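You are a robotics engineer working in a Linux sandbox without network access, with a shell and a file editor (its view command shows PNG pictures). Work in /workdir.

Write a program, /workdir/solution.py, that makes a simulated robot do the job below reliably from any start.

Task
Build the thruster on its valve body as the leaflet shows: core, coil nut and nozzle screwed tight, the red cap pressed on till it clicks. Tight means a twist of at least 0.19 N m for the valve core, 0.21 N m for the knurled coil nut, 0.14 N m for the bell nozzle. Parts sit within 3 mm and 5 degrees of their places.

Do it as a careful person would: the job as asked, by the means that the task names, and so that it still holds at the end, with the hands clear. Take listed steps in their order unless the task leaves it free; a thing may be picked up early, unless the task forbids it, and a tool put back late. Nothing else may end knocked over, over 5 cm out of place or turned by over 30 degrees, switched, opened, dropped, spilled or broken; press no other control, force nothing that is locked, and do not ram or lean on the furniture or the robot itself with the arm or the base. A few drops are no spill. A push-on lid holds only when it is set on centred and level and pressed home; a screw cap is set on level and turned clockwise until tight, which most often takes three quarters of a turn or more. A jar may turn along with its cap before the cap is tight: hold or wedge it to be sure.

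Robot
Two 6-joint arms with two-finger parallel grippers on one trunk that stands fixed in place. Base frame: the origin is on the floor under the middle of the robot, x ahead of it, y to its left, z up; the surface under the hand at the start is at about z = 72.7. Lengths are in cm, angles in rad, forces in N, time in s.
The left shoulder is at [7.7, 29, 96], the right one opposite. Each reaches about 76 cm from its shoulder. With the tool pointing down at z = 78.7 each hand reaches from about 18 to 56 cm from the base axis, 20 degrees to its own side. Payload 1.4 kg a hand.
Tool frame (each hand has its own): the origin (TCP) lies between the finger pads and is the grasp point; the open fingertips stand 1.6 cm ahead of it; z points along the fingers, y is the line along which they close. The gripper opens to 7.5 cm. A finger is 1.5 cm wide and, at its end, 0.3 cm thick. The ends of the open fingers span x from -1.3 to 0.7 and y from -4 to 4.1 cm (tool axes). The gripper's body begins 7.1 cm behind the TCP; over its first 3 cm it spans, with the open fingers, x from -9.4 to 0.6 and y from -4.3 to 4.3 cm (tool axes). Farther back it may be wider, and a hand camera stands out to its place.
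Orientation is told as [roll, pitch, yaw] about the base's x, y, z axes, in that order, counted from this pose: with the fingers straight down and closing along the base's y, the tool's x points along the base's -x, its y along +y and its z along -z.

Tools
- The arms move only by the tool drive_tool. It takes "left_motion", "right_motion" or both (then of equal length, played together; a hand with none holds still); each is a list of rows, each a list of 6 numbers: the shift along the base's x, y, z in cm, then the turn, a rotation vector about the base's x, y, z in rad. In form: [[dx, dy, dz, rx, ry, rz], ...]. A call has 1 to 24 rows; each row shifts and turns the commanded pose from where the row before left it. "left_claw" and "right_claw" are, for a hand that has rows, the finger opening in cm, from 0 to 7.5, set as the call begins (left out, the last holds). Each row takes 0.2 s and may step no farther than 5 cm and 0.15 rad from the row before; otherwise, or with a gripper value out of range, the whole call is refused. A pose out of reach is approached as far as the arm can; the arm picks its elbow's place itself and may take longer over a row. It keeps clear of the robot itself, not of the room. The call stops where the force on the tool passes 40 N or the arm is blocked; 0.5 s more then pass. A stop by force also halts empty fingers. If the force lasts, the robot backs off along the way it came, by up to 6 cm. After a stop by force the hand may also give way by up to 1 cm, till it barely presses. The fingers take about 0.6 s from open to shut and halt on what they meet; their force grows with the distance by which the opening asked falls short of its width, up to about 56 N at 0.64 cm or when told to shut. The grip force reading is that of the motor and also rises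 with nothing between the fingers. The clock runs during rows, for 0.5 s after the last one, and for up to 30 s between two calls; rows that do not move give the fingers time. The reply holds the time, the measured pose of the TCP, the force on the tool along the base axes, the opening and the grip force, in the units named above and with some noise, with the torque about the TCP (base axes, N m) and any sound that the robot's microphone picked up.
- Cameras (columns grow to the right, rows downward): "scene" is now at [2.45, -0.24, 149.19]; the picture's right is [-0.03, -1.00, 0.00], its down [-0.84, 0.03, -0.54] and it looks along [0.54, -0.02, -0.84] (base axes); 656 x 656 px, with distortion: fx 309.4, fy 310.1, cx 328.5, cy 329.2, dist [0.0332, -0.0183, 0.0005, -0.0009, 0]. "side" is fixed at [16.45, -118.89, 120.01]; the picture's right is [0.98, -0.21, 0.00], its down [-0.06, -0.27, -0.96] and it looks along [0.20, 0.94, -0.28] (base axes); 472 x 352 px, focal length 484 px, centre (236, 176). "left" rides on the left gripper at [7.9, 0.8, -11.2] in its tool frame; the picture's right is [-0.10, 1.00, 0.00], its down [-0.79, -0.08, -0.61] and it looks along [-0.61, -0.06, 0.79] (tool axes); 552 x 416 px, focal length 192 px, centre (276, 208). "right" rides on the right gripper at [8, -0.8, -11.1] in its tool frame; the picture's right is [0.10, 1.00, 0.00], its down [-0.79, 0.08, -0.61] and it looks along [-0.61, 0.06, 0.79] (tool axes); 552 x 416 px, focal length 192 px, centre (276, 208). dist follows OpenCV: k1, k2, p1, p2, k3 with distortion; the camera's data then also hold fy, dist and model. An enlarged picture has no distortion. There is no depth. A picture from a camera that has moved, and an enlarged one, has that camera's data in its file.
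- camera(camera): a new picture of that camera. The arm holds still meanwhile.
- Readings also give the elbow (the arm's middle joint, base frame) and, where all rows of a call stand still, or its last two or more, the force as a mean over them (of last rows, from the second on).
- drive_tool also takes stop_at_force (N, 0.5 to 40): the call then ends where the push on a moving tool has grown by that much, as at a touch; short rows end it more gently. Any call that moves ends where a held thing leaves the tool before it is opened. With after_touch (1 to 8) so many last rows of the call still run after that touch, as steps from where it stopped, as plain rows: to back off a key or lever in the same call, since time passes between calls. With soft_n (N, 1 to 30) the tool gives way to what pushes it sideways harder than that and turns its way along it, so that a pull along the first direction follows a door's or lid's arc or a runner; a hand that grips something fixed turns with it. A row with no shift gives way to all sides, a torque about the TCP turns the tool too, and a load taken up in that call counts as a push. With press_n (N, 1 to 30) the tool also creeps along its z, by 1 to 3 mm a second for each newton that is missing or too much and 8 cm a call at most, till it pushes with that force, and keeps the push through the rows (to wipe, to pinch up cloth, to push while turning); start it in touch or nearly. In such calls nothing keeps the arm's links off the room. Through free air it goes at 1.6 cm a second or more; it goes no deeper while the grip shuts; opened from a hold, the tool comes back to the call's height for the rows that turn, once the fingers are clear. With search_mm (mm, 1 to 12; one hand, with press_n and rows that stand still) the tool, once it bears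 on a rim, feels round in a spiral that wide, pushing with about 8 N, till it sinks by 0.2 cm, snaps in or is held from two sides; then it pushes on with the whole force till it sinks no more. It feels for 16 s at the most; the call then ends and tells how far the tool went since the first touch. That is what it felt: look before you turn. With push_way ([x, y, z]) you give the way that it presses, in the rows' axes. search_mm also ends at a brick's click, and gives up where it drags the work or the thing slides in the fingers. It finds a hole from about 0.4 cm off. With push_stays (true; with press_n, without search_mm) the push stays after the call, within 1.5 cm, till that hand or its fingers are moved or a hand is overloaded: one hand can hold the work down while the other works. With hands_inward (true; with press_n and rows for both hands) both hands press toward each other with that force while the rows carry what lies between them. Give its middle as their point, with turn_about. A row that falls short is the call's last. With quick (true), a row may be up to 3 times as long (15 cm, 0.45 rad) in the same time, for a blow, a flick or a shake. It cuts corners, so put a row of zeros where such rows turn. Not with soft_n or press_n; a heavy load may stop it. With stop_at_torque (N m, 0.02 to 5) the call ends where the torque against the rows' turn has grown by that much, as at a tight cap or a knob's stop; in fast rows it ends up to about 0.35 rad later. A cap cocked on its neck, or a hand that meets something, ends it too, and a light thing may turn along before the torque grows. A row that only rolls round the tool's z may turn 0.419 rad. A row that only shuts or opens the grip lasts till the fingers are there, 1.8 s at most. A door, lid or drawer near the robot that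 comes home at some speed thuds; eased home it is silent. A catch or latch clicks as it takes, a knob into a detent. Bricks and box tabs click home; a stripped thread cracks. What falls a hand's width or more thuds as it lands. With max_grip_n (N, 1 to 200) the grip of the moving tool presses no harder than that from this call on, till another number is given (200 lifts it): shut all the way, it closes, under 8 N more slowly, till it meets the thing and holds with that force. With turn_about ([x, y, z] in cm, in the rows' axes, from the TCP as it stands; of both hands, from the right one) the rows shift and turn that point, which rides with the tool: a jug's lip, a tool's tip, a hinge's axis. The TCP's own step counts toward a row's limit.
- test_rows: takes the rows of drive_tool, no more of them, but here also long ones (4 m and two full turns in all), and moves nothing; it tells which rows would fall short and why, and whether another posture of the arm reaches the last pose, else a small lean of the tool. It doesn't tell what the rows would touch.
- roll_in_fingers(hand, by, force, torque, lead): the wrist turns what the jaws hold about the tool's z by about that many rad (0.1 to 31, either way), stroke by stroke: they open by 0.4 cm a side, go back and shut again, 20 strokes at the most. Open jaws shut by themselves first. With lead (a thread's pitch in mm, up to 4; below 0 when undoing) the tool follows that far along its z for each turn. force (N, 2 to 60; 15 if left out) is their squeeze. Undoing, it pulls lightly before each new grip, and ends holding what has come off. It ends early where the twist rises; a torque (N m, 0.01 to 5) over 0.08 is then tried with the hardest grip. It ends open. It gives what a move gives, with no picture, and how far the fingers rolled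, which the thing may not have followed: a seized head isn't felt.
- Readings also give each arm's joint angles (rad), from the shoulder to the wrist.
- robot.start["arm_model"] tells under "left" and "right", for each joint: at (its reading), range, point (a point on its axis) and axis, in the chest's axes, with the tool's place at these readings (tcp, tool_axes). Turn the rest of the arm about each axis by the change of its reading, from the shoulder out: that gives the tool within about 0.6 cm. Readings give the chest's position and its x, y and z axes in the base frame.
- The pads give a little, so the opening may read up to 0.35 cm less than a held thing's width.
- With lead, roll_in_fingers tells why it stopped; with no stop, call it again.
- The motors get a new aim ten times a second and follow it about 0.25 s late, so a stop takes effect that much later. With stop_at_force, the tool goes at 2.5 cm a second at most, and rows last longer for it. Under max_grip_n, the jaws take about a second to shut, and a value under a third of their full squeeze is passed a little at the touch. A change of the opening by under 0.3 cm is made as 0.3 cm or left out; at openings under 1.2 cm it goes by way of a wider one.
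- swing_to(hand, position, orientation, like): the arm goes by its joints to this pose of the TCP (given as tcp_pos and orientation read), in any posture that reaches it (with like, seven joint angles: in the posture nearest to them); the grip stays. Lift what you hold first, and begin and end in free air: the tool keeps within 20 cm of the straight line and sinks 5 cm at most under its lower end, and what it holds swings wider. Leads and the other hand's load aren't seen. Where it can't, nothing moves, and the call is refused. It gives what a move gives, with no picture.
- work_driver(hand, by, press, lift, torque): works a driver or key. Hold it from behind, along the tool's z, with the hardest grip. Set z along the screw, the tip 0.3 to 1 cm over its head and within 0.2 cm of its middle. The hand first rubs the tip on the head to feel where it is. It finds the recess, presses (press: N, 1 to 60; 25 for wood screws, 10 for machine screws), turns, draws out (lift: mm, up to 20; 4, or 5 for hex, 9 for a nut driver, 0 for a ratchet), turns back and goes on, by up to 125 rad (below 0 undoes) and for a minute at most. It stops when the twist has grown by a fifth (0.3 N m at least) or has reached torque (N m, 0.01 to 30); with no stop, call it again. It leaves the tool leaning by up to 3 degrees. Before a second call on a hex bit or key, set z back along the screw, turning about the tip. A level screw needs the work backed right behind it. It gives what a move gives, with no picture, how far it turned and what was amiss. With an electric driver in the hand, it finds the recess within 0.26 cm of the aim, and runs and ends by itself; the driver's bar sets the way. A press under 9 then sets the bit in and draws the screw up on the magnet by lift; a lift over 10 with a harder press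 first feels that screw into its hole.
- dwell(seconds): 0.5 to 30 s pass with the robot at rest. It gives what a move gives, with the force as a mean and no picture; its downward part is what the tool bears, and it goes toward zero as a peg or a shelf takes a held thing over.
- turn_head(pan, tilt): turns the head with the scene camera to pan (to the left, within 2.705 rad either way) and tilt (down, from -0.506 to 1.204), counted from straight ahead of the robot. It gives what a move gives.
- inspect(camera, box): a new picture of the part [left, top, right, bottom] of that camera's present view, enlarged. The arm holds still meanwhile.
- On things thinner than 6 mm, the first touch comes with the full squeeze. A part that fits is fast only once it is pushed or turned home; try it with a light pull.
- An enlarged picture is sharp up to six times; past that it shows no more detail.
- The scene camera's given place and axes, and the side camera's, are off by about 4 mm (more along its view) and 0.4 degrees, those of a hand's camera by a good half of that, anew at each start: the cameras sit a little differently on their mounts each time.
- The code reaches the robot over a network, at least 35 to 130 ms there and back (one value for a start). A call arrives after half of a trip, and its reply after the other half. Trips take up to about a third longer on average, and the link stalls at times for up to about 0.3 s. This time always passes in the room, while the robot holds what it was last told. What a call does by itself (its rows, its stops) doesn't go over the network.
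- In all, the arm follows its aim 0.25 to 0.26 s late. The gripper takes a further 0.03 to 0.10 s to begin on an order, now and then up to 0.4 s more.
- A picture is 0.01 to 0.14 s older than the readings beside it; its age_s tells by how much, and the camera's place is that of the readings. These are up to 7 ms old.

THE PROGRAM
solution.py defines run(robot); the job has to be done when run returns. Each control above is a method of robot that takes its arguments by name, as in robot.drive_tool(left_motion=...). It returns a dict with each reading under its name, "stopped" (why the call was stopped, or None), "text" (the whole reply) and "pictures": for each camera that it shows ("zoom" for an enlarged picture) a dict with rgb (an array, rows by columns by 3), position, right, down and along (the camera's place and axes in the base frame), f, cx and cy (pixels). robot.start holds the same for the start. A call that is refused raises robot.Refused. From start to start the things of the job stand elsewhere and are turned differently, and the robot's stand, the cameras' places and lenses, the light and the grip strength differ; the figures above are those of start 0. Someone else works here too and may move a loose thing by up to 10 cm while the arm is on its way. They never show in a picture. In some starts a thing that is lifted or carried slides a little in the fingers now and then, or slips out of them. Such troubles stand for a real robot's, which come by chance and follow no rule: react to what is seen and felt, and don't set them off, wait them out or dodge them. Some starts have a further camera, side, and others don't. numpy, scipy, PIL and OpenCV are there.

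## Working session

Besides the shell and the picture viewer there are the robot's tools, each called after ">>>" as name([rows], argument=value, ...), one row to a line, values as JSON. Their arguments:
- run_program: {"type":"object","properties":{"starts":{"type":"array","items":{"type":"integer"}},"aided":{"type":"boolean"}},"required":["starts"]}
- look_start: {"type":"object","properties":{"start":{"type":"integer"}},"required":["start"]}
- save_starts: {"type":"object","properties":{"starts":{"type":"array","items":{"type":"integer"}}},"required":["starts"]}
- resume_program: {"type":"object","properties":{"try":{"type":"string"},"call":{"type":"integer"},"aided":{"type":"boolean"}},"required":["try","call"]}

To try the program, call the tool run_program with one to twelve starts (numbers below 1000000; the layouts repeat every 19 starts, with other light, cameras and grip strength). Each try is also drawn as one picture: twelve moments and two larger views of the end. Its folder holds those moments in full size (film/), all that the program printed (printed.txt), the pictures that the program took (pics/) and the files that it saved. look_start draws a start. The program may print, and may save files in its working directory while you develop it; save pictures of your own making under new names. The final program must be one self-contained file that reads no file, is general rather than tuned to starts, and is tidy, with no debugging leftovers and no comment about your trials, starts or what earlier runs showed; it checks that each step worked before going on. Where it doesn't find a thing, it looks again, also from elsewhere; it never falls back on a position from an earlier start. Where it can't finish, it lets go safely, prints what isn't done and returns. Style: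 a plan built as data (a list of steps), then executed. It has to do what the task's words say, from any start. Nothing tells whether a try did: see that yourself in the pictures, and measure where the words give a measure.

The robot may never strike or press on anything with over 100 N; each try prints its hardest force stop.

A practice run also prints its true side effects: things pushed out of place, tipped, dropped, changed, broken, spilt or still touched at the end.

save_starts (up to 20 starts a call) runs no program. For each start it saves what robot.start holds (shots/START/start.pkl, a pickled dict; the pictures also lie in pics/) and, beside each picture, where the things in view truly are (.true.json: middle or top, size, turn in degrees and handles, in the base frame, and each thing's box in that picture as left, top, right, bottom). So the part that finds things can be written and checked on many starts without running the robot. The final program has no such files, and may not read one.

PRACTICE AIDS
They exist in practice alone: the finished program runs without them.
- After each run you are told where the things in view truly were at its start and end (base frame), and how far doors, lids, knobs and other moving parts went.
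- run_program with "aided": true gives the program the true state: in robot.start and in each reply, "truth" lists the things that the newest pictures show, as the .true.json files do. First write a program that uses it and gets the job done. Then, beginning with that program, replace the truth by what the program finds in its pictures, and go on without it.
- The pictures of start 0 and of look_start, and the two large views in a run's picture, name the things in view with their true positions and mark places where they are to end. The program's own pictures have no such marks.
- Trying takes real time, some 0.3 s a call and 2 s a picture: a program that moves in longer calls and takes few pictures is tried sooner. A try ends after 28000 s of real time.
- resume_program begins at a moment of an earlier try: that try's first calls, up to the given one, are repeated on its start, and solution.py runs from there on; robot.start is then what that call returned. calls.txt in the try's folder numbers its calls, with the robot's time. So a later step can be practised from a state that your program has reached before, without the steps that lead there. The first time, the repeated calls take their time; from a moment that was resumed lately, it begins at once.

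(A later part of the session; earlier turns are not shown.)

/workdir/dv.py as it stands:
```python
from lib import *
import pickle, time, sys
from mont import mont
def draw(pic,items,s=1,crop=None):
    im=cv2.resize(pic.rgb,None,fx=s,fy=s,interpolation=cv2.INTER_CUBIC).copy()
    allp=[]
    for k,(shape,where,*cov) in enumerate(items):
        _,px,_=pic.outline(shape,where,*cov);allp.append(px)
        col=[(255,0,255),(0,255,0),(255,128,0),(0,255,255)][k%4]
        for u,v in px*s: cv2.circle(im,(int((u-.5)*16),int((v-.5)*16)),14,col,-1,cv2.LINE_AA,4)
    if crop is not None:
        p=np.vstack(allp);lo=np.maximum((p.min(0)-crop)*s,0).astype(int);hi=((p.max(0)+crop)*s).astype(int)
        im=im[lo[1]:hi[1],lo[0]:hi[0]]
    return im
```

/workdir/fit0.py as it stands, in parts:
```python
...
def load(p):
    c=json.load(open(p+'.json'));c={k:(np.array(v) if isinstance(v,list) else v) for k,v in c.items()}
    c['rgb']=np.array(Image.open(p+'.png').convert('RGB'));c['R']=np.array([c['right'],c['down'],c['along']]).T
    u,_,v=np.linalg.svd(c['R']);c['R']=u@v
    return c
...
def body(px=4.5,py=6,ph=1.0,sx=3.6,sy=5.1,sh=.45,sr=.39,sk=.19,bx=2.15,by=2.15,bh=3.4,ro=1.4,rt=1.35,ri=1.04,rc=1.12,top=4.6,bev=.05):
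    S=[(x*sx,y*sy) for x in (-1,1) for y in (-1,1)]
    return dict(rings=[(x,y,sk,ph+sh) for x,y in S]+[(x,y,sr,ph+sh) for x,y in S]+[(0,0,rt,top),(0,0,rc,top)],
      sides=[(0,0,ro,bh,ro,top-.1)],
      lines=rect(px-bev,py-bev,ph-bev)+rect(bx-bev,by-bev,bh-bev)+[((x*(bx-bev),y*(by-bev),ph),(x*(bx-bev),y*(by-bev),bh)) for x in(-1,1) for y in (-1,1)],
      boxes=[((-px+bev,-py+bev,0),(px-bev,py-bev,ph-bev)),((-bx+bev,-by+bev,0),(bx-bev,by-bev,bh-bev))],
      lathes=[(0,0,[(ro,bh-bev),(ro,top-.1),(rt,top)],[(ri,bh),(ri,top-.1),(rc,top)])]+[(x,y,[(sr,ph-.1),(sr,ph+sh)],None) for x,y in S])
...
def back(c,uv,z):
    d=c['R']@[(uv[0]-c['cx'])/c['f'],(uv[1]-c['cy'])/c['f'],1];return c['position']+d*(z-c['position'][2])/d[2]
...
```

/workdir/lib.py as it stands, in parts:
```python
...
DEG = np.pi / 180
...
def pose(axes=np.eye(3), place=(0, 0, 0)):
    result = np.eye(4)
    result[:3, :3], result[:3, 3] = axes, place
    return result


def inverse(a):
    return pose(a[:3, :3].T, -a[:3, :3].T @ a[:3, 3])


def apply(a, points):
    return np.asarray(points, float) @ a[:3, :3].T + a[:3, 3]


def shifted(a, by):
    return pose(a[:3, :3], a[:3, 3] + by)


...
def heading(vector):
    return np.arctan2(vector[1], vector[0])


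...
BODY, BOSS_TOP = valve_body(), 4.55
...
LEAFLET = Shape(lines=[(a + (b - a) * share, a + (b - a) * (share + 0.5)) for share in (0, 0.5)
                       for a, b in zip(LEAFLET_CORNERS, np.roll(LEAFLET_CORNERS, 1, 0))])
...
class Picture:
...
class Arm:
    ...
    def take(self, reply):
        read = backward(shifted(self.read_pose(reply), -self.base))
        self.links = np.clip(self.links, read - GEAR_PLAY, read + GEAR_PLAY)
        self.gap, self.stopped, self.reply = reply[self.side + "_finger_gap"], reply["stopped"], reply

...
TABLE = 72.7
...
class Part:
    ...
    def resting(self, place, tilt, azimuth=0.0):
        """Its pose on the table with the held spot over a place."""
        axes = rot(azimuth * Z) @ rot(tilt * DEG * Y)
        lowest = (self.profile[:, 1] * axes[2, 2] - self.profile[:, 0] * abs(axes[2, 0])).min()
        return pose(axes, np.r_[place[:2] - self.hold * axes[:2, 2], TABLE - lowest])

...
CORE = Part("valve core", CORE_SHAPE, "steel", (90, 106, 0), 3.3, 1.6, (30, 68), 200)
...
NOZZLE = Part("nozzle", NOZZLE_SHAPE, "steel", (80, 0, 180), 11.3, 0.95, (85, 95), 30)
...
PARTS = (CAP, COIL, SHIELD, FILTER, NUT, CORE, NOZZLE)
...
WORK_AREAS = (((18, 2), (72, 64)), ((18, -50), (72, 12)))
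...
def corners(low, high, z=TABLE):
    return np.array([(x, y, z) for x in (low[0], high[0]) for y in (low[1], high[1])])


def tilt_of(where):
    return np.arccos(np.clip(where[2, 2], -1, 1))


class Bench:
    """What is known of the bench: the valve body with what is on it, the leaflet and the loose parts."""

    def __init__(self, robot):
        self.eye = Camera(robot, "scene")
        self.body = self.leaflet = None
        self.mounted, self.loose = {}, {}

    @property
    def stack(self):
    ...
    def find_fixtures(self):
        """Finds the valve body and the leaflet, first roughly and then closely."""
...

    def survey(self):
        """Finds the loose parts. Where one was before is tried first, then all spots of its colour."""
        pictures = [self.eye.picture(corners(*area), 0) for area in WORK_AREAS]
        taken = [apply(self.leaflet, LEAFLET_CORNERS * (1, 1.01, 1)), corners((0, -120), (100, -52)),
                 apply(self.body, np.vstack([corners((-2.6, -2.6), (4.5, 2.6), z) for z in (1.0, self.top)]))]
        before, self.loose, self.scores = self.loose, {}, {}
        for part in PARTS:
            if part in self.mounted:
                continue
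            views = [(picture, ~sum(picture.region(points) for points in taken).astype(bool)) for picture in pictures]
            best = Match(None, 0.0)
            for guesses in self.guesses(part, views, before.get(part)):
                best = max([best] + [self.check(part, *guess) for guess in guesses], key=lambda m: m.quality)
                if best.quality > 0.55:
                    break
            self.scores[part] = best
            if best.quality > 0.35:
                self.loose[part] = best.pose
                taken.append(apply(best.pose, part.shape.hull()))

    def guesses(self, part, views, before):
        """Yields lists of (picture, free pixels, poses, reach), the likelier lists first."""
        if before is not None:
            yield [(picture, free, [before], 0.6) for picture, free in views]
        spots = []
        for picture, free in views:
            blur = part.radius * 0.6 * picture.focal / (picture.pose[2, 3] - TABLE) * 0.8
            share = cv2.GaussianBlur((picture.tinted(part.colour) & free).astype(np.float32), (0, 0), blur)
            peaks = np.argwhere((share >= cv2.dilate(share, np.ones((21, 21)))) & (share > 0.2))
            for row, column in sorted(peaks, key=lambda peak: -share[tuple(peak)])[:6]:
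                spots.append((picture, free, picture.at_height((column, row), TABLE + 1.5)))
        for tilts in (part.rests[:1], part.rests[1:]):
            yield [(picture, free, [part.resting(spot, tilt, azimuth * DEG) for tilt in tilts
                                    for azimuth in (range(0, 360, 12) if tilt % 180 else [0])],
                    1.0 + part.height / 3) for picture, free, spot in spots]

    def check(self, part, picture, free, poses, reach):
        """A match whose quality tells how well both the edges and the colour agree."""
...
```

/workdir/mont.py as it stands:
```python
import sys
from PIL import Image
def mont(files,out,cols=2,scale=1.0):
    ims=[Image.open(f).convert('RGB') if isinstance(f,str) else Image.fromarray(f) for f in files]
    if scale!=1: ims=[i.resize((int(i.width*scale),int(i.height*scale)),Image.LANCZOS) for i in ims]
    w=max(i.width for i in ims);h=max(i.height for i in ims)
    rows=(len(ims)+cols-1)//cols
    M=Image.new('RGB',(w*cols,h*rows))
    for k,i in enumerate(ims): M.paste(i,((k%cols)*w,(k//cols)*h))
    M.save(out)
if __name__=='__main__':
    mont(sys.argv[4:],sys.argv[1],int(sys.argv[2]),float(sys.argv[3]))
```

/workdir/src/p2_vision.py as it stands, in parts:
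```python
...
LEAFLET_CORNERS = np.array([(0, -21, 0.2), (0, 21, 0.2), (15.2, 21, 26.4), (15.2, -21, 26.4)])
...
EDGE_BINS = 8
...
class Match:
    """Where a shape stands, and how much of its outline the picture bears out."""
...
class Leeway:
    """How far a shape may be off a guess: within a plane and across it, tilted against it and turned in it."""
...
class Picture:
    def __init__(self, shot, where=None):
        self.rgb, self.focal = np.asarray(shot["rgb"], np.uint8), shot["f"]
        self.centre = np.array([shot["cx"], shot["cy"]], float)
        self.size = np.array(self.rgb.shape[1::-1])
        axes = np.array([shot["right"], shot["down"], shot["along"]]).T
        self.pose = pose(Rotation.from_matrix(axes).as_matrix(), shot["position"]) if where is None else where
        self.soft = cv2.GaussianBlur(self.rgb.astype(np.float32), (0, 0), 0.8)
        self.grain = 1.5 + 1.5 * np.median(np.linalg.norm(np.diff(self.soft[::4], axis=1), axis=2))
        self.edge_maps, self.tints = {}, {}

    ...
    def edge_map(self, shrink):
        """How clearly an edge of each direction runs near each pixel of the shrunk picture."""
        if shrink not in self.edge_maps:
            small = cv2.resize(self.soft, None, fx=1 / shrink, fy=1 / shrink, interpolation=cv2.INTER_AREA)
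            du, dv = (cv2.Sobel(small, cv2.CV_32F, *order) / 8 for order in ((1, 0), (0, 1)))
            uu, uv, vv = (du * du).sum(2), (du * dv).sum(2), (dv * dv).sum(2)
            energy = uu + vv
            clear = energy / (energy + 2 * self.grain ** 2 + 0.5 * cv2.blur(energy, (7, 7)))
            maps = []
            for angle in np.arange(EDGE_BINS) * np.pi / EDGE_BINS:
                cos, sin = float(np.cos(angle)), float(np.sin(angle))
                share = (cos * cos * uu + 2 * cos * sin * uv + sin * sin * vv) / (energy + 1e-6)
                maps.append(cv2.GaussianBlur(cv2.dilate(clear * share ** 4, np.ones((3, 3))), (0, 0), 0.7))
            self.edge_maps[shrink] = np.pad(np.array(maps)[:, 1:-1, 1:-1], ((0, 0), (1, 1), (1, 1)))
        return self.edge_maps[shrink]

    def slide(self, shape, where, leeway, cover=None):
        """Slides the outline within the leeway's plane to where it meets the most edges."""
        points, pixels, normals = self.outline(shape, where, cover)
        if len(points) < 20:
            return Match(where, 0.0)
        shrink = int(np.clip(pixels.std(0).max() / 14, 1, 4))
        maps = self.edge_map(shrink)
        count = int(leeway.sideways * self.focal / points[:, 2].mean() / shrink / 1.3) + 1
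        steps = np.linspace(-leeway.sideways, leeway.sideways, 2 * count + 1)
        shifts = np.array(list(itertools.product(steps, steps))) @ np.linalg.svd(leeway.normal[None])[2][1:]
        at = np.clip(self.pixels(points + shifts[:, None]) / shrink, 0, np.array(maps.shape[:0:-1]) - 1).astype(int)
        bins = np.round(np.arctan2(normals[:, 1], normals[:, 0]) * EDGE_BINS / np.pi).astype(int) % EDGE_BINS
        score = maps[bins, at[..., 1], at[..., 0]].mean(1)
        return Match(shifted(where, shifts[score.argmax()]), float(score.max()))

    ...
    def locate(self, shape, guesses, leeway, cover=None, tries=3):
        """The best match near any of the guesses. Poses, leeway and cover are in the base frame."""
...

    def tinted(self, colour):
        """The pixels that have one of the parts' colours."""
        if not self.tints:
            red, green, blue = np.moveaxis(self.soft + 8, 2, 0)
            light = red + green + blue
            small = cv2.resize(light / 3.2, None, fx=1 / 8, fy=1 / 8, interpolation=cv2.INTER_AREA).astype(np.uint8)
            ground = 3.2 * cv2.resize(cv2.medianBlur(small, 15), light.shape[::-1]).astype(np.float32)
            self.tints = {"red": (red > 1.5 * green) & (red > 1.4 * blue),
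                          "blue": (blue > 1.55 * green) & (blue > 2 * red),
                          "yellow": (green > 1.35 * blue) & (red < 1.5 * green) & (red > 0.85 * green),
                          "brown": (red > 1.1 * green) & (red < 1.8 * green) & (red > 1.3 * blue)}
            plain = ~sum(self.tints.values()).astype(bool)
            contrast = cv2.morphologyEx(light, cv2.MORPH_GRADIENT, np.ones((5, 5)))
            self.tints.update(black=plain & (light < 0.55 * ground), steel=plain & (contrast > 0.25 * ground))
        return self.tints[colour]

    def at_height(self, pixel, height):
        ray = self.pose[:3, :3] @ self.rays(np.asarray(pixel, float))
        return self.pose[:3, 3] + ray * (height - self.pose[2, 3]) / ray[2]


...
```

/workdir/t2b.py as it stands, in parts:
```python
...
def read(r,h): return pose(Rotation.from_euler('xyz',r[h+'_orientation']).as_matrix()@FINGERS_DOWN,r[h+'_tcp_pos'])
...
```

>>> run_program(starts=[19,20,21,22,23,24,25,26,27,28], aided=true)

```text
start 19: the program ran to its end; ended at 10 s after 7 calls; force stops 0; side effects: none; picture: runs/011_start19/film.png
truly, at the start (base frame, cm): sintered gas filter middle [41.8, -2.9, 74.0], turned -90.0 degrees; solenoid coil middle [44.2, 27.9, 74.1], turned -119.0 degrees; coil shield middle [49.2, -34.7, 73.6], turned 83.0 degrees; valve core middle [56.0, -26.0, 74.8], turned 23.0 degrees; knurled coil nut middle [48.3, 0.0, 73.4], turned 86.0 degrees; bell nozzle middle [43.6, -15.6, 74.3], turned 139.0 degrees; nozzle dust cap middle [54.2, 26.4, 73.5], turned 47.0 degrees; mirror segment middle [44.0, -67.0, 73.5], turned -96.0 degrees; mirror segment middle [52.5, -67.0, 73.5], turned -76.0 degrees; mirror segment middle [44.0, -76.0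, 73.5], turned -70.0 degrees
truly, at the end (base frame, cm): sintered gas filter middle [41.8, -2.9, 74.0], turned -90.0 degrees; solenoid coil middle [44.2, 27.9, 74.1], turned -119.0 degrees; coil shield middle [49.2, -34.7, 73.6], turned 83.0 degrees; valve core middle [56.0, -26.0, 74.8], turned 23.0 degrees; knurled coil nut middle [48.3, 0.0, 73.4], turned 86.0 degrees; bell nozzle middle [43.6, -15.6, 74.3], turned 139.0 degrees; nozzle dust cap middle [54.2, 26.4, 73.5], turned 47.0 degrees; mirror segment middle [44.0, -67.0, 73.5], turned -96.0 degrees; mirror segment middle [44.0, -76.0, 73.5], turned -70.0 degrees; mirror segment middle [52.5, -67.0, 73.5], turned -76.0 degrees

start 20: the program ran to its end; ended at 10 s after 7 calls; force stops 0; side effects: none; picture: runs/011_start20/film.png
truly, at the start (base frame, cm): sintered gas filter middle [29.2, -4.6, 74.0], turned 83.0 degrees; solenoid coil middle [54.0, 12.5, 74.1], turned 57.0 degrees; coil shield middle [57.9, -22.1, 73.6], turned 166.0 degrees; valve core middle [41.1, -17.0, 74.8], turned 112.0 degrees; knurled coil nut middle [50.2, -31.3, 73.4], turned -69.0 degrees; bell nozzle middle [52.6, 31.4, 74.3], turned 123.0 degrees; nozzle dust cap middle [42.7, 11.3, 73.5], turned -147.0 degrees
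truly, at the end (base frame, cm): sintered gas filter middle [29.2, -4.6, 74.0], turned 83.0 degrees; solenoid coil middle [54.0, 12.5, 74.1], turned 57.0 degrees; coil shield middle [57.9, -22.1, 73.6], turned 166.0 degrees; valve core middle [41.1, -17.0, 74.8], turned 112.0 degrees; knurled coil nut middle [50.2, -31.3, 73.4], turned -69.0 degrees; bell nozzle middle [52.6, 31.4, 74.3], turned 123.0 degrees; nozzle dust cap middle [42.7, 11.3, 73.5], turned -147.0 degrees; mirror segment middle [39.0, -67.0, 73.5], turned -96.0 degrees; mirror segment middle [47.5, -67.0, 73.5], turned -76.0 degrees; mirror segment middle [39.0, -76.0, 73.5], turned -70.0 degrees

start 21: the program ran to its end; ended at 12 s after 7 calls; force stops 0; side effects: none; picture: runs/011_start21/film.png
truly, at the start (base frame, cm): sintered gas filter middle [41.2, -9.3, 74.0], turned 153.0 degrees; solenoid coil middle [36.7, 30.4, 74.1], turned 166.0 degrees; coil shield middle [34.0, -15.0, 73.6], turned 53.0 degrees; valve core middle [25.6, -29.0, 74.8], turned -158.0 degrees; knurled coil nut middle [28.5, 3.5, 73.4], turned 171.0 degrees; bell nozzle middle [30.3, 9.7, 74.3], turned 51.0 degrees; nozzle dust cap middle [52.9, 33.5, 73.5], turned 151.0 degrees; leaflet middle [69.7, 17.5, 86.0], turned -92.0 degrees
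truly, at the end (base frame, cm): sintered gas filter middle [41.2, -9.3, 74.0], turned 153.0 degrees; solenoid coil middle [36.7, 30.4, 74.1], turned 166.0 degrees; coil shield middle [34.0, -15.0, 73.6], turned 53.0 degrees; valve core middle [25.6, -29.0, 74.8], turned -158.0 degrees; knurled coil nut middle [28.5, 3.5, 73.4], turned 171.0 degrees; bell nozzle middle [30.3, 9.7, 74.3], turned 51.0 degrees; nozzle dust cap middle [52.9, 33.5, 73.5], turned 151.0 degrees; mirror segment middle [34.0, -57.0, 73.5], turned -96.0 degrees; mirror segment middle [34.0, -66.0, 73.5], turned -70.0 degrees; mirror segment middle [42.5, -57.0, 73.5], turned -76.0 degrees; mirror segment middle [42.5, -66.0, 73.5], turned -87.0 degrees

start 22: the program ran to its end; ended at 10 s after 7 calls; force stops 0; side effects: none; picture: runs/011_start22/film.png
truly, at the start (base frame, cm): sintered gas filter middle [56.0, 38.9, 74.0], turned 116.0 degrees; solenoid coil middle [42.7, 29.6, 74.1], turned -87.0 degrees; coil shield middle [52.2, -15.5, 73.6], turned -148.0 degrees; valve core middle [31.9, -25.5, 74.8], turned -91.0 degrees; knurled coil nut middle [47.0, 3.4, 73.4], turned 123.0 degrees; bell nozzle middle [51.5, -4.7, 74.3], turned 95.0 degrees; nozzle dust cap middle [52.8, 26.0, 73.5], turned 124.0 degrees; mirror segment middle [44.0, -52.0, 73.5], turned -96.0 degrees; mirror segment middle [44.0, -61.0, 73.5], turned -70.0 degrees; mirror segment middle [52.5, -52.0, 73.5], turned -76.0 degrees; mirror segment middle [52.5, -61.0, 73.5], turned -87.0 degrees; leaflet middle [71.8, 22.2, 86.0], turned -88.0 degrees
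truly, at the end (base frame, cm): sintered gas filter middle [56.0, 38.9, 74.0], turned 116.0 degrees; solenoid coil middle [42.7, 29.6, 74.1], turned -87.0 degrees; coil shield middle [52.2, -15.5, 73.6], turned -148.0 degrees; valve core middle [31.9, -25.5, 74.8], turned -91.0 degrees; knurled coil nut middle [47.0, 3.4, 73.4], turned 123.0 degrees; bell nozzle middle [51.5, -4.7, 74.3], turned 95.0 degrees; nozzle dust cap middle [52.8, 26.0, 73.5], turned 124.0 degrees; mirror segment middle [44.0, -52.0, 73.5], turned -96.0 degrees; mirror segment middle [44.0, -61.0, 73.5], turned -70.0 degrees; mirror segment middle [52.5, -52.0, 73.5], turned -76.0 degrees; mirror segment middle [52.5, -61.0, 73.5], turned -87.0 degrees

start 23: the program ran to its end; ended at 12 s after 7 calls; force stops 0; side effects: none; picture: runs/011_start23/film.png
truly, at the start (base frame, cm): sintered gas filter middle [46.9, 14.4, 74.0], turned -141.0 degrees; solenoid coil middle [53.8, 21.5, 74.1], turned -162.0 degrees; coil shield middle [44.7, -19.9, 73.6], turned 133.0 degrees; valve core middle [39.8, 3.1, 74.8], turned 69.0 degrees; knurled coil nut middle [58.0, -28.4, 73.4], turned -170.0 degrees; bell nozzle middle [52.4, 46.6, 74.3], turned -141.0 degrees; nozzle dust cap middle [54.1, 31.4, 73.5], turned 48.0 degrees; leaflet middle [75.3, 19.1, 86.0], turned -103.0 degrees
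truly, at the end (base frame, cm): sintered gas filter middle [46.9, 14.4, 74.0], turned -141.0 degrees; solenoid coil middle [53.8, 21.5, 74.1], turned -162.0 degrees; coil shield middle [44.7, -19.9, 73.6], turned 133.0 degrees; valve core middle [39.8, 3.1, 74.8], turned 69.0 degrees; knurled coil nut middle [58.0, -28.4, 73.4], turned -170.0 degrees; bell nozzle middle [52.4, 46.6, 74.3], turned -141.0 degrees; nozzle dust cap middle [54.1, 31.4, 73.5], turned 48.0 degrees; mirror segment middle [44.0, -52.0, 73.5], turned -96.0 degrees; mirror segment middle [44.0, -61.0, 73.5], turned -70.0 degrees; mirror segment middle [52.5, -52.0, 73.5], turned -76.0 degrees; mirror segment middle [52.5, -61.0, 73.5], turned -87.0 degrees

start 24: the program ran to its end; ended at 11 s after 7 calls; force stops 0; side effects: none; picture: runs/011_start24/film.png
truly, at the start (base frame, cm): sintered gas filter middle [25.1, 12.6, 74.0], turned -83.0 degrees; solenoid coil middle [54.4, 24.8, 74.1], turned 119.0 degrees; coil shield middle [54.2, -30.0, 73.6], turned 93.0 degrees; valve core middle [40.9, -18.4, 74.8], turned 116.0 degrees; knurled coil nut middle [30.2, 0.1, 73.4], turned -103.0 degrees; bell nozzle middle [48.3, -7.2, 74.3], turned 123.0 degrees; nozzle dust cap middle [42.9, 45.5, 73.5], turned 14.0 degrees; mirror segment middle [39.0, -57.0, 73.5], turned -96.0 degrees; mirror segment middle [47.5, -57.0, 73.5], turned -76.0 degrees; mirror segment middle [39.0, -66.0, 73.5], turned -70.0 degrees; mirror segment middle [47.5, -66.0, 73.5], turned -87.0 degrees
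truly, at the end (base frame, cm): sintered gas filter middle [25.1, 12.6, 74.0], turned -83.0 degrees; solenoid coil middle [54.4, 24.8, 74.1], turned 119.0 degrees; coil shield middle [54.2, -30.0, 73.6], turned 93.0 degrees; valve core middle [40.9, -18.4, 74.8], turned 116.0 degrees; knurled coil nut middle [30.2, 0.1, 73.4], turned -103.0 degrees; bell nozzle middle [48.3, -7.2, 74.3], turned 123.0 degrees; nozzle dust cap middle [42.9, 45.5, 73.5], turned 14.0 degrees; mirror segment middle [39.0, -57.0, 73.5], turned -96.0 degrees; mirror segment middle [39.0, -66.0, 73.5], turned -70.0 degrees; mirror segment middle [47.5, -57.0, 73.5], turned -76.0 degrees; mirror segment middle [47.5, -66.0, 73.5], turned -87.0 degrees

start 25: the program ran to its end; ended at 12 s after 7 calls; force stops 0; side effects: none; picture: runs/011_start25/film.png
truly, at the start (base frame, cm): sintered gas filter middle [31.6, 24.3, 74.0], turned -96.0 degrees; solenoid coil middle [47.3, 5.9, 74.1], turned 91.0 degrees; coil shield middle [31.5, -14.1, 73.6], turned 53.0 degrees; valve core middle [23.4, -24.6, 74.8], turned 164.0 degrees; knurled coil nut middle [43.0, -15.5, 73.4], turned -129.0 degrees; bell nozzle middle [24.4, 10.8, 74.3], turned 178.0 degrees; nozzle dust cap middle [42.2, 23.0, 73.5], turned 97.0 degrees; leaflet middle [66.7, 15.0, 86.0], turned -81.0 degrees
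truly, at the end (base frame, cm): sintered gas filter middle [31.6, 24.3, 74.0], turned -96.0 degrees; solenoid coil middle [47.3, 5.9, 74.1], turned 91.0 degrees; coil shield middle [31.5, -14.1, 73.6], turned 53.0 degrees; valve core middle [23.4, -24.6, 74.8], turned 164.0 degrees; knurled coil nut middle [43.0, -15.5, 73.4], turned -129.0 degrees; bell nozzle middle [24.4, 10.8, 74.3], turned 178.0 degrees; nozzle dust cap middle [42.2, 23.0, 73.5], turned 97.0 degrees; mirror segment middle [34.0, -67.0, 73.5], turned -96.0 degrees; mirror segment middle [42.5, -67.0, 73.5], turned -76.0 degrees; mirror segment middle [34.0, -76.0, 73.5], turned -70.0 degrees; mirror segment middle [42.5, -76.0, 73.5], turned -87.0 degrees

start 26: the program ran to its end; ended at 10 s after 7 calls; force stops 0; side effects: none; picture: runs/011_start26/film.png
truly, at the start (base frame, cm): sintered gas filter middle [39.5, 24.7, 74.0], turned -126.0 degrees; solenoid coil middle [29.1, 38.8, 74.1], turned 141.0 degrees; coil shield middle [40.3, -6.0, 73.6], turned -38.0 degrees; valve core middle [34.1, 12.1, 74.8], turned -31.0 degrees; knurled coil nut middle [61.9, -13.1, 73.4], turned 171.0 degrees; bell nozzle middle [47.4, -5.5, 74.3], turned 156.0 degrees; nozzle dust cap middle [46.9, 16.5, 73.5], turned -30.0 degrees; mirror segment middle [39.0, -57.0, 73.5], turned -96.0 degrees; mirror segment middle [47.5, -57.0, 73.5], turned -76.0 degrees; mirror segment middle [39.0, -66.0, 73.5], turned -70.0 degrees; mirror segment middle [47.5, -66.0, 73.5], turned -87.0 degrees; leaflet middle [69.2, 20.2, 86.0], turned -92.0 degrees
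truly, at the end (base frame, cm): sintered gas filter middle [39.5, 24.7, 74.0], turned -126.0 degrees; solenoid coil middle [29.1, 38.8, 74.1], turned 141.0 degrees; coil shield middle [40.3, -6.0, 73.6], turned -38.0 degrees; valve core middle [34.1, 12.1, 74.8], turned -31.0 degrees; knurled coil nut middle [61.9, -13.1, 73.4], turned 171.0 degrees; bell nozzle middle [47.4, -5.5, 74.3], turned 156.0 degrees; nozzle dust cap middle [46.9, 16.5, 73.5], turned -30.0 degrees; mirror segment middle [39.0, -57.0, 73.5], turned -96.0 degrees; mirror segment middle [39.0, -66.0, 73.5], turned -70.0 degrees; mirror segment middle [47.5, -57.0, 73.5], turned -76.0 degrees; mirror segment middle [47.5, -66.0, 73.5], turned -87.0 degrees

start 27: the program ran to its end; ended at 12 s after 7 calls; force stops 0; side effects: none; picture: runs/011_start27/film.png
truly, at the start (base frame, cm): sintered gas filter middle [43.5, 21.0, 74.0], turned -60.0 degrees; solenoid coil middle [42.4, 51.5, 74.1], turned -19.0 degrees; coil shield middle [45.4, -13.8, 73.6], turned 121.0 degrees; valve core middle [49.1, -0.2, 74.8], turned 77.0 degrees; knurled coil nut middle [38.2, -30.6, 73.4], turned -72.0 degrees; bell nozzle middle [41.7, 29.8, 74.3], turned 43.0 degrees; nozzle dust cap middle [41.1, 11.9, 73.5], turned -99.0 degrees
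truly, at the end (base frame, cm): sintered gas filter middle [43.5, 21.0, 74.0], turned -60.0 degrees; solenoid coil middle [42.4, 51.5, 74.1], turned -19.0 degrees; coil shield middle [45.4, -13.8, 73.6], turned 121.0 degrees; valve core middle [49.1, -0.2, 74.8], turned 77.0 degrees; knurled coil nut middle [38.2, -30.6, 73.4], turned -72.0 degrees; bell nozzle middle [41.7, 29.8, 74.3], turned 43.0 degrees; nozzle dust cap middle [41.1, 11.9, 73.5], turned -99.0 degrees; mirror segment middle [39.0, -52.0, 73.5], turned -96.0 degrees; mirror segment middle [39.0, -61.0, 73.5], turned -70.0 degrees; mirror segment middle [47.5, -52.0, 73.5], turned -76.0 degrees; mirror segment middle [47.5, -61.0, 73.5], turned -87.0 degrees

start 28: the program ran to its end; ended at 10 s after 7 calls; force stops 0; side effects: none; picture: runs/011_start28/film.png
truly, at the start (base frame, cm): sintered gas filter middle [61.9, 28.5, 74.0], turned -3.0 degrees; solenoid coil middle [30.8, 42.5, 74.1], turned 67.0 degrees; coil shield middle [46.1, 0.1, 73.6], turned -116.0 degrees; valve core middle [58.6, -15.6, 74.8], turned 161.0 degrees; knurled coil nut middle [46.2, -16.2, 73.4], turned -105.0 degrees; bell nozzle middle [34.7, 33.0, 74.3], turned 78.0 degrees; nozzle dust cap middle [52.3, 22.7, 73.5], turned -173.0 degrees; mirror segment middle [44.0, -52.0, 73.5], turned -96.0 degrees; mirror segment middle [44.0, -61.0, 73.5], turned -70.0 degrees; mirror segment middle [52.5, -52.0, 73.5], turned -76.0 degrees; mirror segment middle [52.5, -61.0, 73.5], turned -87.0 degrees
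truly, at the end (base frame, cm): sintered gas filter middle [61.9, 28.5, 74.0], turned -3.0 degrees; solenoid coil middle [30.8, 42.5, 74.1], turned 67.0 degrees; coil shield middle [46.1, 0.1, 73.6], turned -116.0 degrees; valve core middle [58.6, -15.6, 74.8], turned 161.0 degrees; knurled coil nut middle [46.2, -16.2, 73.4], turned -105.0 degrees; bell nozzle middle [34.7, 33.0, 74.3], turned 78.0 degrees; nozzle dust cap middle [52.3, 22.7, 73.5], turned -173.0 degrees; mirror segment middle [44.0, -52.0, 73.5], turned -96.0 degrees; mirror segment middle [44.0, -61.0, 73.5], turned -70.0 degrees; mirror segment middle [52.5, -52.0, 73.5], turned -76.0 degrees; mirror segment middle [52.5, -61.0, 73.5], turned -87.0 degrees
```

```bash
cd /workdir && export OMP_NUM_THREADS=1 OPENBLAS_NUM_THREADS=1
cat > t7.py <<'EOF'
from dv import *
import glob
np.set_printoptions(suppress=True,precision=2,linewidth=200)
NAMES={'filter':'filter','valve core':'core','coil':'solenoid','shield':'shield','coil nut':'nut','nozzle':'bell','cap':'cap'}
ims=[]
for f in sorted(glob.glob('runs/*/survey.pkl')):
    if len(sys.argv)>1 and not any(f'start{a}/' in f for a in sys.argv[1:]): continue
    scene,shots,truth=pickle.load(open(f,'rb'));it=iter(shots)
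    class R:
        start={'pictures':{'scene':scene}}
        def inspect(s,**k): return {'pictures':{'zoom':next(it)}}
    b=Bench(R());t=time.time()
    try:b.find_fixtures()
    except Trouble as e: print(f,e);continue
    t1=time.time();b.survey();t2=time.time()
    lf=[t for t in truth if t['name']=='leaflet' and t['centre'][1]>-30]
    print(f[5:16],'body',b.body[:2,3],round(heading(b.body[:3,0])/DEG,1),'leaf',apply(b.leaflet,[9,0,0])[:2]-lf[0]['centre'][:2] if lf else None,round(heading(b.leaflet[:3,0])/DEG-90-lf[0]['yaw'],1) if lf else None,np.array(b.qualities),f'{t1-t:.1f}s {t2-t1:.1f}s')
    s='   '
    for p in PARTS:
        m=b.scores[p];tr=[t for t in truth if NAMES[p.name] in t['name']]
        s+=f'{p.name[:4]} {m.quality:.2f} '
        if m.pose is not None and tr:
            e=apply(m.pose,[0,0,p.height/2])-tr[0]['centre'];s+=f'({e[0]:.1f},{e[1]:.1f},{e[2]:.1f}) '+(f't{tilt_of(m.pose)/DEG:.0f}/{tr[0]["tilt"]} ' if p in(CORE,NOZZLE) or tilt_of(m.pose)>.2 else '')
    print(s)
    for z in shots[2:4]:
        P=Picture(z);back=inverse(P.pose)
        ims.append(draw(P,[(BODY,back@b.body),(LEAFLET,back@b.leaflet)]+[(p.shape,back@w) for p,w in b.loose.items()]))
mont(ims[:6],'v/a.png',3,.8)
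EOF
python3 t7.py
```

```text
011_start19 body [56.75 -6.09] 0.4 leaf None None [0.82 0.89] 3.3s 22.7s
   cap 0.79 (-0.6,-0.1,-0.1) coil 0.57 (5.4,29.8,0.6) t90/0 shie 0.79 (-0.0,-0.2,0.0) filt 0.82 (-0.3,-0.2,-0.0) coil 0.76 (-0.3,-0.1,-0.0) valv 0.54 (-0.1,-0.2,0.0) t91/90 nozz 0.60 (-0.3,-0.1,0.1) t80/80 
011_start20 body [51.45 -6.  ] -0.1 leaf None None [0.71 0.72] 4.2s 25.0s
   cap 0.81 (-0.5,-0.1,-0.1) coil 0.85 (-0.8,-0.2,-0.0) shie 0.82 (-0.8,0.2,-0.0) filt 0.83 (-0.5,-0.0,-0.0) coil 0.77 (-0.7,0.3,-0.0) valv 0.51 (-0.6,0.0,0.0) t89/90 nozz 0.36 (-20.7,28.9,0.1) t79/80 
011_start21 body [47.9  3.9] 0.2 leaf None None [0.82 0.85] 3.7s 21.6s
   cap 0.80 (0.8,-0.1,-0.0) coil 0.00 shie 0.85 (0.9,-0.1,0.0) filt 0.84 (0.9,-0.1,-0.0) coil 0.85 (0.8,-0.1,-0.0) valv 0.46 (0.8,-0.1,0.0) t91/90 nozz 0.67 (0.7,-0.2,0.1) t80/80 
011_start22 body [57.66  8.88] -0.3 leaf None None [0.75 0.88] 4.6s 14.0s
   cap 0.85 (0.8,0.0,-0.0) coil 0.17 (33.6,43.1,0.6) t90/0 shie 0.84 (0.5,-0.1,0.1) filt 0.81 (0.8,0.1,-0.0) coil 0.79 (0.7,-0.1,-0.0) valv 0.57 (0.3,-0.0,-0.0) t90/90 nozz 0.64 (0.5,-0.1,0.1) t80/80 
011_start23 body [57.06  9.42] 0.3 leaf None None [0.73 0.78] 4.3s 23.7s
   cap 0.79 (-0.1,0.2,-0.1) coil 0.00 shie 0.79 (0.2,0.6,-0.0) filt 0.82 (0.1,0.3,-0.0) coil 0.74 (0.0,0.8,-0.0) valv 0.49 (0.1,0.3,-0.0) t92/90 nozz 0.28 (-37.9,-8.2,0.1) t81/80 
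011_start24 body [52.24  3.89] 0.1 leaf None None [0.82 0.89] 4.1s 24.0s
   cap 0.79 (0.2,0.0,-0.1) coil 0.00 shie 0.73 (0.3,-0.2,0.0) filt 0.83 (0.1,-0.1,-0.0) coil 0.85 (0.2,-0.1,-0.0) valv 0.47 (0.2,-0.1,0.0) t90/90 nozz 0.50 (0.0,-0.1,0.1) t79/80 
011_start25 body [46.56 -6.44] 0.3 leaf None None [0.82 0.89] 4.1s 24.8s
   cap 0.76 (-0.8,-0.6,-0.1) coil 0.80 (-0.7,-0.4,-0.0) shie 0.85 (-0.4,-0.5,0.0) filt 0.75 (-0.7,-0.6,-0.0) coil 0.80 (-0.5,-0.4,-0.0) valv 0.54 (-0.4,-0.5,0.0) t90/90 nozz 0.32 (18.5,-12.6,1.1) t179/80 
011_start26 body [52.11  3.75] -0.0 leaf None None [0.84 0.91] 4.3s 14.5s
   cap 0.86 (0.1,-0.1,-0.0) coil 0.00 shie 0.87 (-0.0,-0.2,0.0) filt 0.83 (0.1,-0.2,-0.0) coil 0.82 (0.2,-0.3,-0.0) valv 0.56 (0.0,-0.2,0.0) t89/90 nozz 0.67 (-0.1,-0.2,0.1) t81/81 
011_start27 body [52.16  8.36] -0.0 leaf None None [0.8  0.88] 4.2s 23.5s
   cap 0.85 (0.2,-0.6,-0.0) coil 0.14 (20.0,18.2,0.6) t90/0 shie 0.89 (0.2,-0.7,0.0) filt 0.83 (0.2,-0.6,-0.0) coil 0.78 (0.2,-0.9,-0.0) valv 0.52 (0.1,-0.7,0.0) t91/90 nozz 0.63 (0.1,-0.6,0.1) t80/80 
011_start28 body [56.37  9.42] -0.1 leaf None None [0.8 0.9] 3.8s 19.4s
   cap 0.83 (-0.6,0.3,-0.0) coil 0.00 shie 0.77 (-0.7,0.5,0.0) filt 0.81 (-0.8,0.4,-0.0) coil 0.78 (-0.7,0.5,-0.0) valv 0.49 (-0.9,0.5,0.0) t90/90 nozz 0.38 (18.2,-20.5,0.1) t82/80 
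```

```bash
cd /workdir && export OMP_NUM_THREADS=1 OPENBLAS_NUM_THREADS=1 && cat > t8.py <<'EOF'
from dv import *
ims=[]
for st,k in ((23,2),(25,2),(28,2)):
    scene,shots,truth=pickle.load(open(f'runs/011_start{st}/survey.pkl','rb'))
    P=Picture(shots[k]);ims.append(P.rgb)
    im=P.rgb//3
    for c,col in dict(steel=(200,200,200),black=(0,160,0),red=(255,0,0),blue=(0,0,255),yellow=(255,255,0),brown=(160,80,0)).items(): im[P.tinted(c)]=col
    ims.append(im)
mont(ims[0::2]+ims[1::2],'v/a.png',3,.75)
EOF
python3 t8.py
```

```text
(no output)
```

View /workdir/v/a.png

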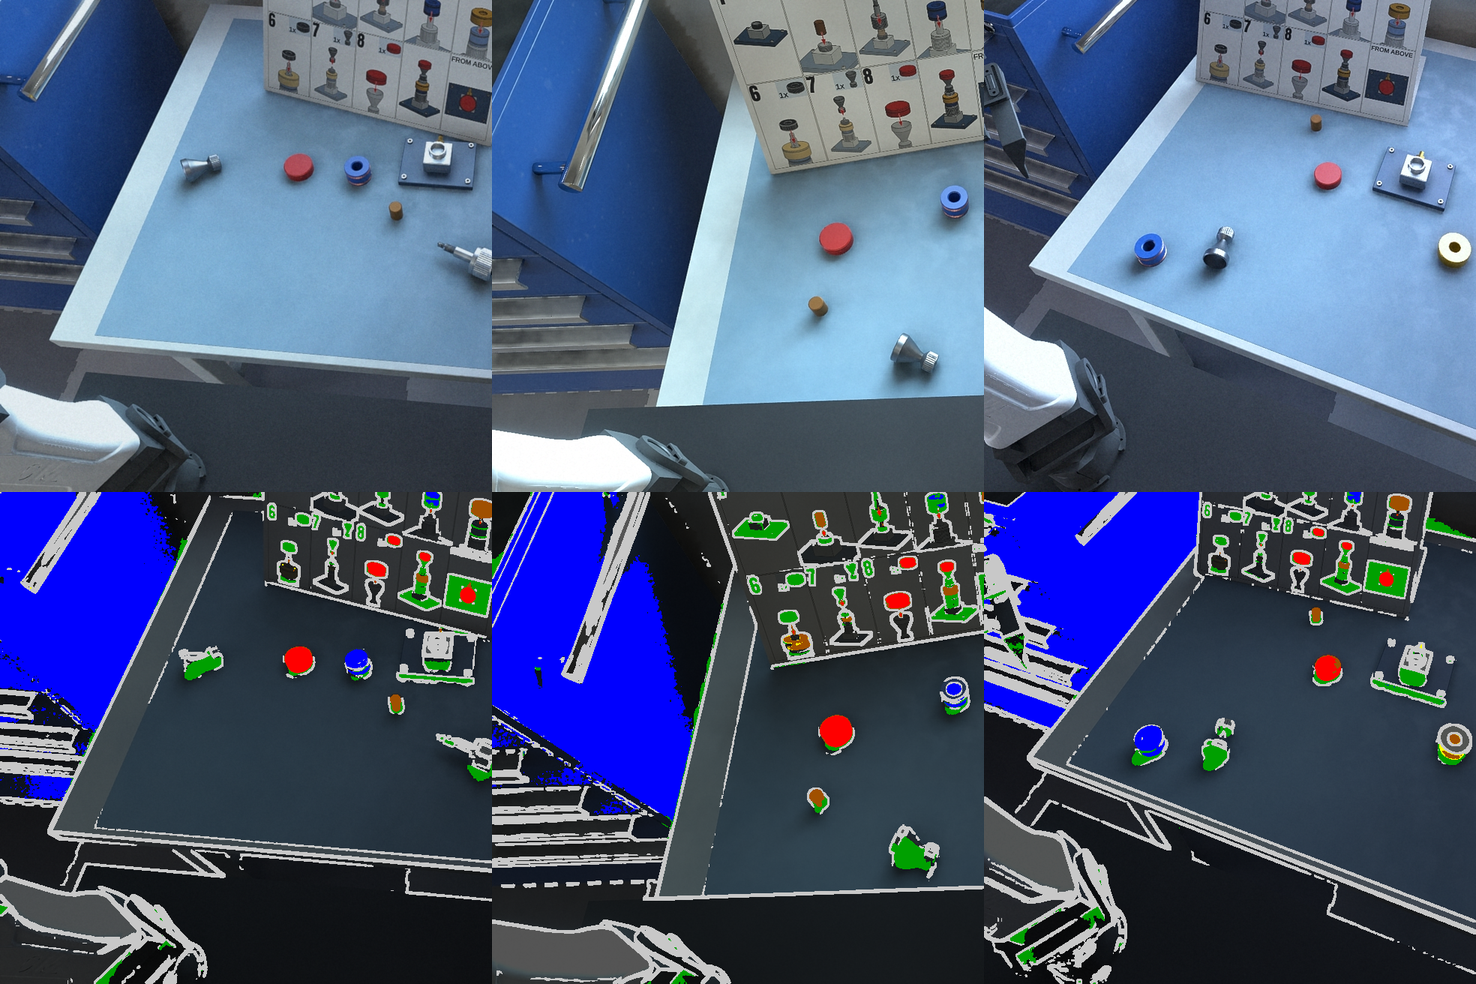

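```bash
cd /workdir && export OMP_NUM_THREADS=1 OPENBLAS_NUM_THREADS=1 && python3 - <<'EOF'
p='/workdir/src/p2_vision.py';s=open(p).read()
a=s.index("    def tinted(self");b=s.index("    def at_height(self")
s=s[:a]+s[b:]
s=s.replace("self.edge_maps, self.tints = {}, {}","self.edge_maps = {}")
a=s.index("        at = np.clip(self.pixels(points + shifts");b=s.index("        return Match(shifted(where, shifts[score.argmax()])")
s=s[:a]+'''        moves = np.round((self.pixels(points.mean(0) + shifts) - self.pixels(points.mean(0))) / shrink).astype(int)
        bins = np.round(np.arctan2(normals[:, 1], normals[:, 0]) * EDGE_BINS / np.pi).astype(int) % EDGE_BINS
        cells = np.ravel_multi_index((bins, *(pixels[:, ::-1] / shrink).astype(int).T), maps.shape, "clip")
        score = maps.take(cells + (moves @ (1, maps.shape[2]))[:, None], mode="clip").mean(1)
'''+s[b:]
s=s.replace("np.pad(np.array(maps)[:, 1:-1, 1:-1], ((0, 0), (1, 1), (1, 1)))","np.pad(maps, ((0, 0), (0, 200 // shrink), (0, 200 // shrink)))")
s=s.replace('''    def at_height(self, pixel, height):
        ray = self.pose[:3, :3] @ self.rays(np.asarray(pixel, float))
        return self.pose[:3, 3] + ray * (height - self.pose[2, 3]) / ray[2]
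''','''    def at_height(self, pixels, height):
        rays = self.rays(np.asarray(pixels, float)) @ self.pose[:3, :3].T
        return self.pose[:3, 3] + rays * (height - self.pose[2, 3]) / rays[..., 2:]
''')
s=s.replace("shifts = np.array(list(itertools.product(steps, steps))) @ np.linalg.svd(leeway.normal[None])[2][1:]","shifts = np.dstack(np.meshgrid(steps, steps)).reshape(-1, 2) @ np.linalg.svd(leeway.normal[None])[2][1:]")
open(p,'w').write(s)

p='/workdir/src/p4_bench.py';s=open(p).read()
a=s.index("    def survey(self)")
s=s[:a]+'''    def survey(self):
        """Finds the loose parts. Where one was before is tried first, then all spots of its colour."""
        views = [MatView(self.eye.picture(corners(*area), 0)) for area in WORK_AREAS]
        self.left_edge = views[0].left_edge()
        block = np.vstack([corners((-2.6, -2.6), (4.5, 2.6), z) for z in (1.0, self.top)])
        for view in views:
            view.rule_out(apply(self.leaflet, LEAFLET_CORNERS * (1, 1.01, 1)))
            view.rule_out(apply(self.body, block))
        before, self.loose, self.scores = self.loose, {}, {}
        for part in PARTS:
            if part in self.mounted:
                continue
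            best = Match(None, 0.0)
            for view, poses, reach in self.guesses(part, views, before.get(part)):
                best = max(best, view.check(part, poses, reach), key=lambda m: m.quality)
                if best.quality > (0.55 if part.colour == "steel" else 0.7):
                    break
            self.scores[part] = best
            if best.quality > 0.4:
                self.loose[part] = best.pose
                for view in views:
                    view.rule_out(apply(best.pose, part.shape.hull()))

    @staticmethod
    def guesses(part, views, before):
        """Yields (view, poses, reach), the likelier ones first."""
        if before is not None:
            yield from ((view, [before], 0.6) for view in views)
        spots = sorted(((share, view, spot) for view in views for share, spot in view.spots(part)),
                       key=lambda entry: -entry[0])
        for tilt in part.rests:
            for _, view, spot in spots[:7]:
                yield view, [part.resting(spot, tilt, azimuth * DEG)
                             for azimuth in (range(0, 360, 12) if tilt % 180 else [0])], 1.0 + part.height / 3


'''
s=s.replace('''class Bench:
''','''class MatView:
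    """A picture of the mat from the head, with its pixels sorted by colour."""

    def __init__(self, picture):
        self.picture = picture
        self.scale = 0.8 * picture.focal / (picture.pose[2, 3] - TABLE)
        mat = np.median(picture.soft[picture.region(corners((26, -30), (50, 30)))], axis=0)
        red, green, blue = np.moveaxis((picture.soft + 8) / (mat + 8) * (0.8, 1.0, 1.2), 2, 0)
        light = (red + green + blue) / 3
        self.mat = cv2.morphologyEx(((np.abs(np.log(blue / red / 1.5)) < 0.2) & (light > 0.5)).astype(np.uint8),
                                    cv2.MORPH_OPEN, np.ones((15, 15)))
        self.free = cv2.blur(self.mat.astype(np.float32), (int(9 * self.scale),) * 2) > 0.15
        self.rule_out(corners((10, -120), (100, -49)))
        self.tints = {"red": (red > 1.45 * green) & (red > 1.4 * blue),
                      "blue": (blue > 1.45 * green) & (blue > 1.7 * red),
                      "yellow": (green > 1.15 * blue) & (red < 1.6 * green) & (red > 0.85 * green),
                      "brown": (red > 1.1 * green) & (red < 1.8 * green) & (red > 1.3 * blue)}
        plain = ~np.any(list(self.tints.values()), axis=0)
        rough = cv2.morphologyEx(light.astype(np.float32), cv2.MORPH_GRADIENT, np.ones((5, 5))) > 0.25
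        self.tints.update(black=plain & (light < 0.6), steel=plain & (rough | (light < 0.5)))

    def left_edge(self):
        return np.percentile(self.picture.at_height(np.argwhere(self.mat)[::20, ::-1], TABLE)[:, 1], 99.5)

    def rule_out(self, points):
        self.free &= ~self.picture.region(points)

    def spots(self, part):
        """Yields (share, place) wherever the part's colour gathers."""
        tinted = (self.tints[part.colour] & self.free).astype(np.float32)
        share = cv2.GaussianBlur(tinted, (0, 0), 0.6 * part.radius * self.scale)
        for row, column in np.argwhere((share >= cv2.dilate(share, np.ones((25, 25)))) & (share > 0.12)):
            yield share[row, column], self.picture.at_height((column, row), TABLE + 1.5)

    def check(self, part, poses, reach):
        """A match whose quality tells how well both the edges and the colour agree."""
        picture = self.picture
        match = picture.locate(part.shape, poses, Leeway(Z, reach, 0.2, 2 * DEG, 10 * DEG))
        hull = apply(match.pose, part.shape.hull())
        pixels, region = picture.pixels(apply(inverse(picture.pose), hull)), picture.region(hull)
        if (pixels < 0).any() or (pixels > picture.size).any() or self.free[region].mean() < 0.6:
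            return Match(match.pose, 0.0)
        return Match(match.pose, match.quality * min(self.tints[part.colour][region].mean() / 0.25, 1.0))


class Bench:
''')
s=s.replace("self.body = self.leaflet = None","self.body = self.leaflet = self.left_edge = None")
open(p,'w').write(s)
EOF
cat src/p1* src/p2* src/p3* src/p4* > lib.py; sed -i "s/t\['name'\]=='leaflet' and/'leaflet' in t['name'] and/; s/,np.array(b.qualities)/,np.array(b.qualities),round(b.left_edge)/" t7.py; python3 t7.py
```

```text
011_start19 body [56.75 -6.09] 0.4 leaf None None [0.82 0.89] 38 1.2s 2.6s
   cap 0.79 (-0.6,-0.1,-0.1) coil 0.71 (-0.6,-0.2,-0.0) shie 0.79 (-0.0,-0.2,0.0) filt 0.82 (-0.3,-0.2,-0.0) coil 0.26 (-29.0,2.1,0.8) t90/0 valv 0.54 (-0.1,-0.2,0.0) t91/90 nozz 0.60 (-0.3,-0.1,0.1) t80/80 
011_start20 body [51.45 -6.  ] -0.1 leaf None None [0.71 0.8 ] 58 1.2s 3.4s
   cap 0.81 (-0.6,-0.1,-0.1) coil 0.84 (-0.8,-0.2,-0.0) shie 0.83 (-0.8,0.2,-0.0) filt 0.83 (-0.5,-0.0,-0.0) coil 0.58 (-33.5,85.5,0.8) t92/0 valv 0.23 (-37.1,65.1,2.5) t2/90 nozz 0.20 (-48.3,17.9,1.1) t179/80 
011_start21 body [47.9   3.89] 0.2 leaf None None [0.82 0.85] 62 1.4s 3.8s
   cap 0.80 (0.8,-0.1,-0.0) coil 0.70 (0.8,-0.1,-0.0) shie 0.85 (0.9,-0.1,0.0) filt 0.84 (0.9,-0.1,-0.0) coil 0.85 (0.8,-0.1,-0.0) valv 0.16 (-5.1,52.2,0.1) t90/90 nozz 0.14 (-12.9,-52.7,1.2) t0/80 
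011_start22 body [57.66  8.88] -0.3 leaf None None [0.75 0.88] 53 1.5s 1.2s
   cap 0.85 (0.8,0.0,-0.0) coil 0.71 (0.7,0.0,0.0) shie 0.84 (0.5,-0.1,0.1) filt 0.81 (0.8,0.1,-0.0) coil 0.77 (0.7,-0.0,-0.0) valv 0.57 (0.3,-0.0,-0.0) t90/90 nozz 0.64 (0.5,-0.1,0.1) t80/80 
011_start23 body [56.99  9.39] 1.1 leaf None None [0.56 0.78] 53 1.5s 3.3s
   cap 0.79 (-0.1,0.2,-0.1) coil 0.77 (-0.1,0.3,-0.0) shie 0.80 (0.2,0.6,-0.0) filt 0.82 (0.1,0.3,-0.0) coil 0.74 (-0.0,0.8,-0.0) valv 0.49 (0.1,0.3,-0.0) t92/90 nozz 0.51 (-0.2,0.1,0.1) t79/80 
011_start24 body [52.24  3.89] 0.1 leaf None None [0.82 0.89] 77 1.3s 3.1s
   cap 0.79 (0.2,0.0,-0.1) coil 0.72 (0.2,-0.0,0.0) shie 0.73 (0.3,-0.2,0.0) filt 0.82 (0.1,-0.1,-0.0) coil 0.84 (0.2,-0.1,-0.0) valv 0.21 (-20.9,-15.2,0.1) t90/90 nozz 0.28 (-32.2,48.9,0.1) t80/80 
011_start25 body [46.56 -6.44] 0.3 leaf None None [0.81 0.89] 43 1.3s 2.5s
   cap 0.76 (-0.8,-0.6,-0.1) coil 0.80 (-0.7,-0.4,-0.0) shie 0.85 (-0.4,-0.5,0.0) filt 0.76 (-0.7,-0.6,-0.0) coil 0.36 (-22.9,-9.3,0.8) t90/0 valv 0.53 (-0.4,-0.5,0.0) t90/90 nozz 0.66 (-0.6,-0.5,0.0) t79/80 
011_start26 body [52.11  3.75] -0.0 leaf None None [0.84 0.91] 80 1.2s 3.0s
   cap 0.85 (0.1,-0.1,-0.0) coil 0.73 (0.1,-0.2,0.0) shie 0.89 (-0.0,-0.2,0.1) filt 0.83 (0.1,-0.2,-0.0) coil 0.43 (-45.6,56.0,0.8) t90/0 valv 0.16 (-14.4,12.8,0.1) t90/90 nozz 0.06 (-27.3,25.0,1.2) t1/81 
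011_start27 body [52.16  8.36] -0.0 leaf None None [0.8  0.88] 58 1.1s 3.1s
   cap 0.85 (0.2,-0.6,-0.0) coil 0.69 (0.1,-0.7,-0.0) shie 0.89 (0.2,-0.7,0.0) filt 0.83 (0.2,-0.6,-0.0) coil 0.00 valv 0.25 (-11.0,-34.3,-0.4) t106/90 nozz 0.31 (-3.6,-62.8,0.1) t80/80 
011_start28 body [56.37  9.42] -0.1 leaf None None [0.8 0.9] 53 1.1s 2.3s
   cap 0.83 (-0.6,0.3,-0.0) coil 0.74 (-0.5,0.4,-0.0) shie 0.84 (-0.8,0.5,0.0) filt 0.81 (-0.8,0.4,-0.0) coil 0.22 (-27.3,23.1,0.8) t90/0 valv 0.49 (-0.9,0.5,0.0) t90/90 nozz 0.65 (-0.6,0.3,0.1) t80/80 
```

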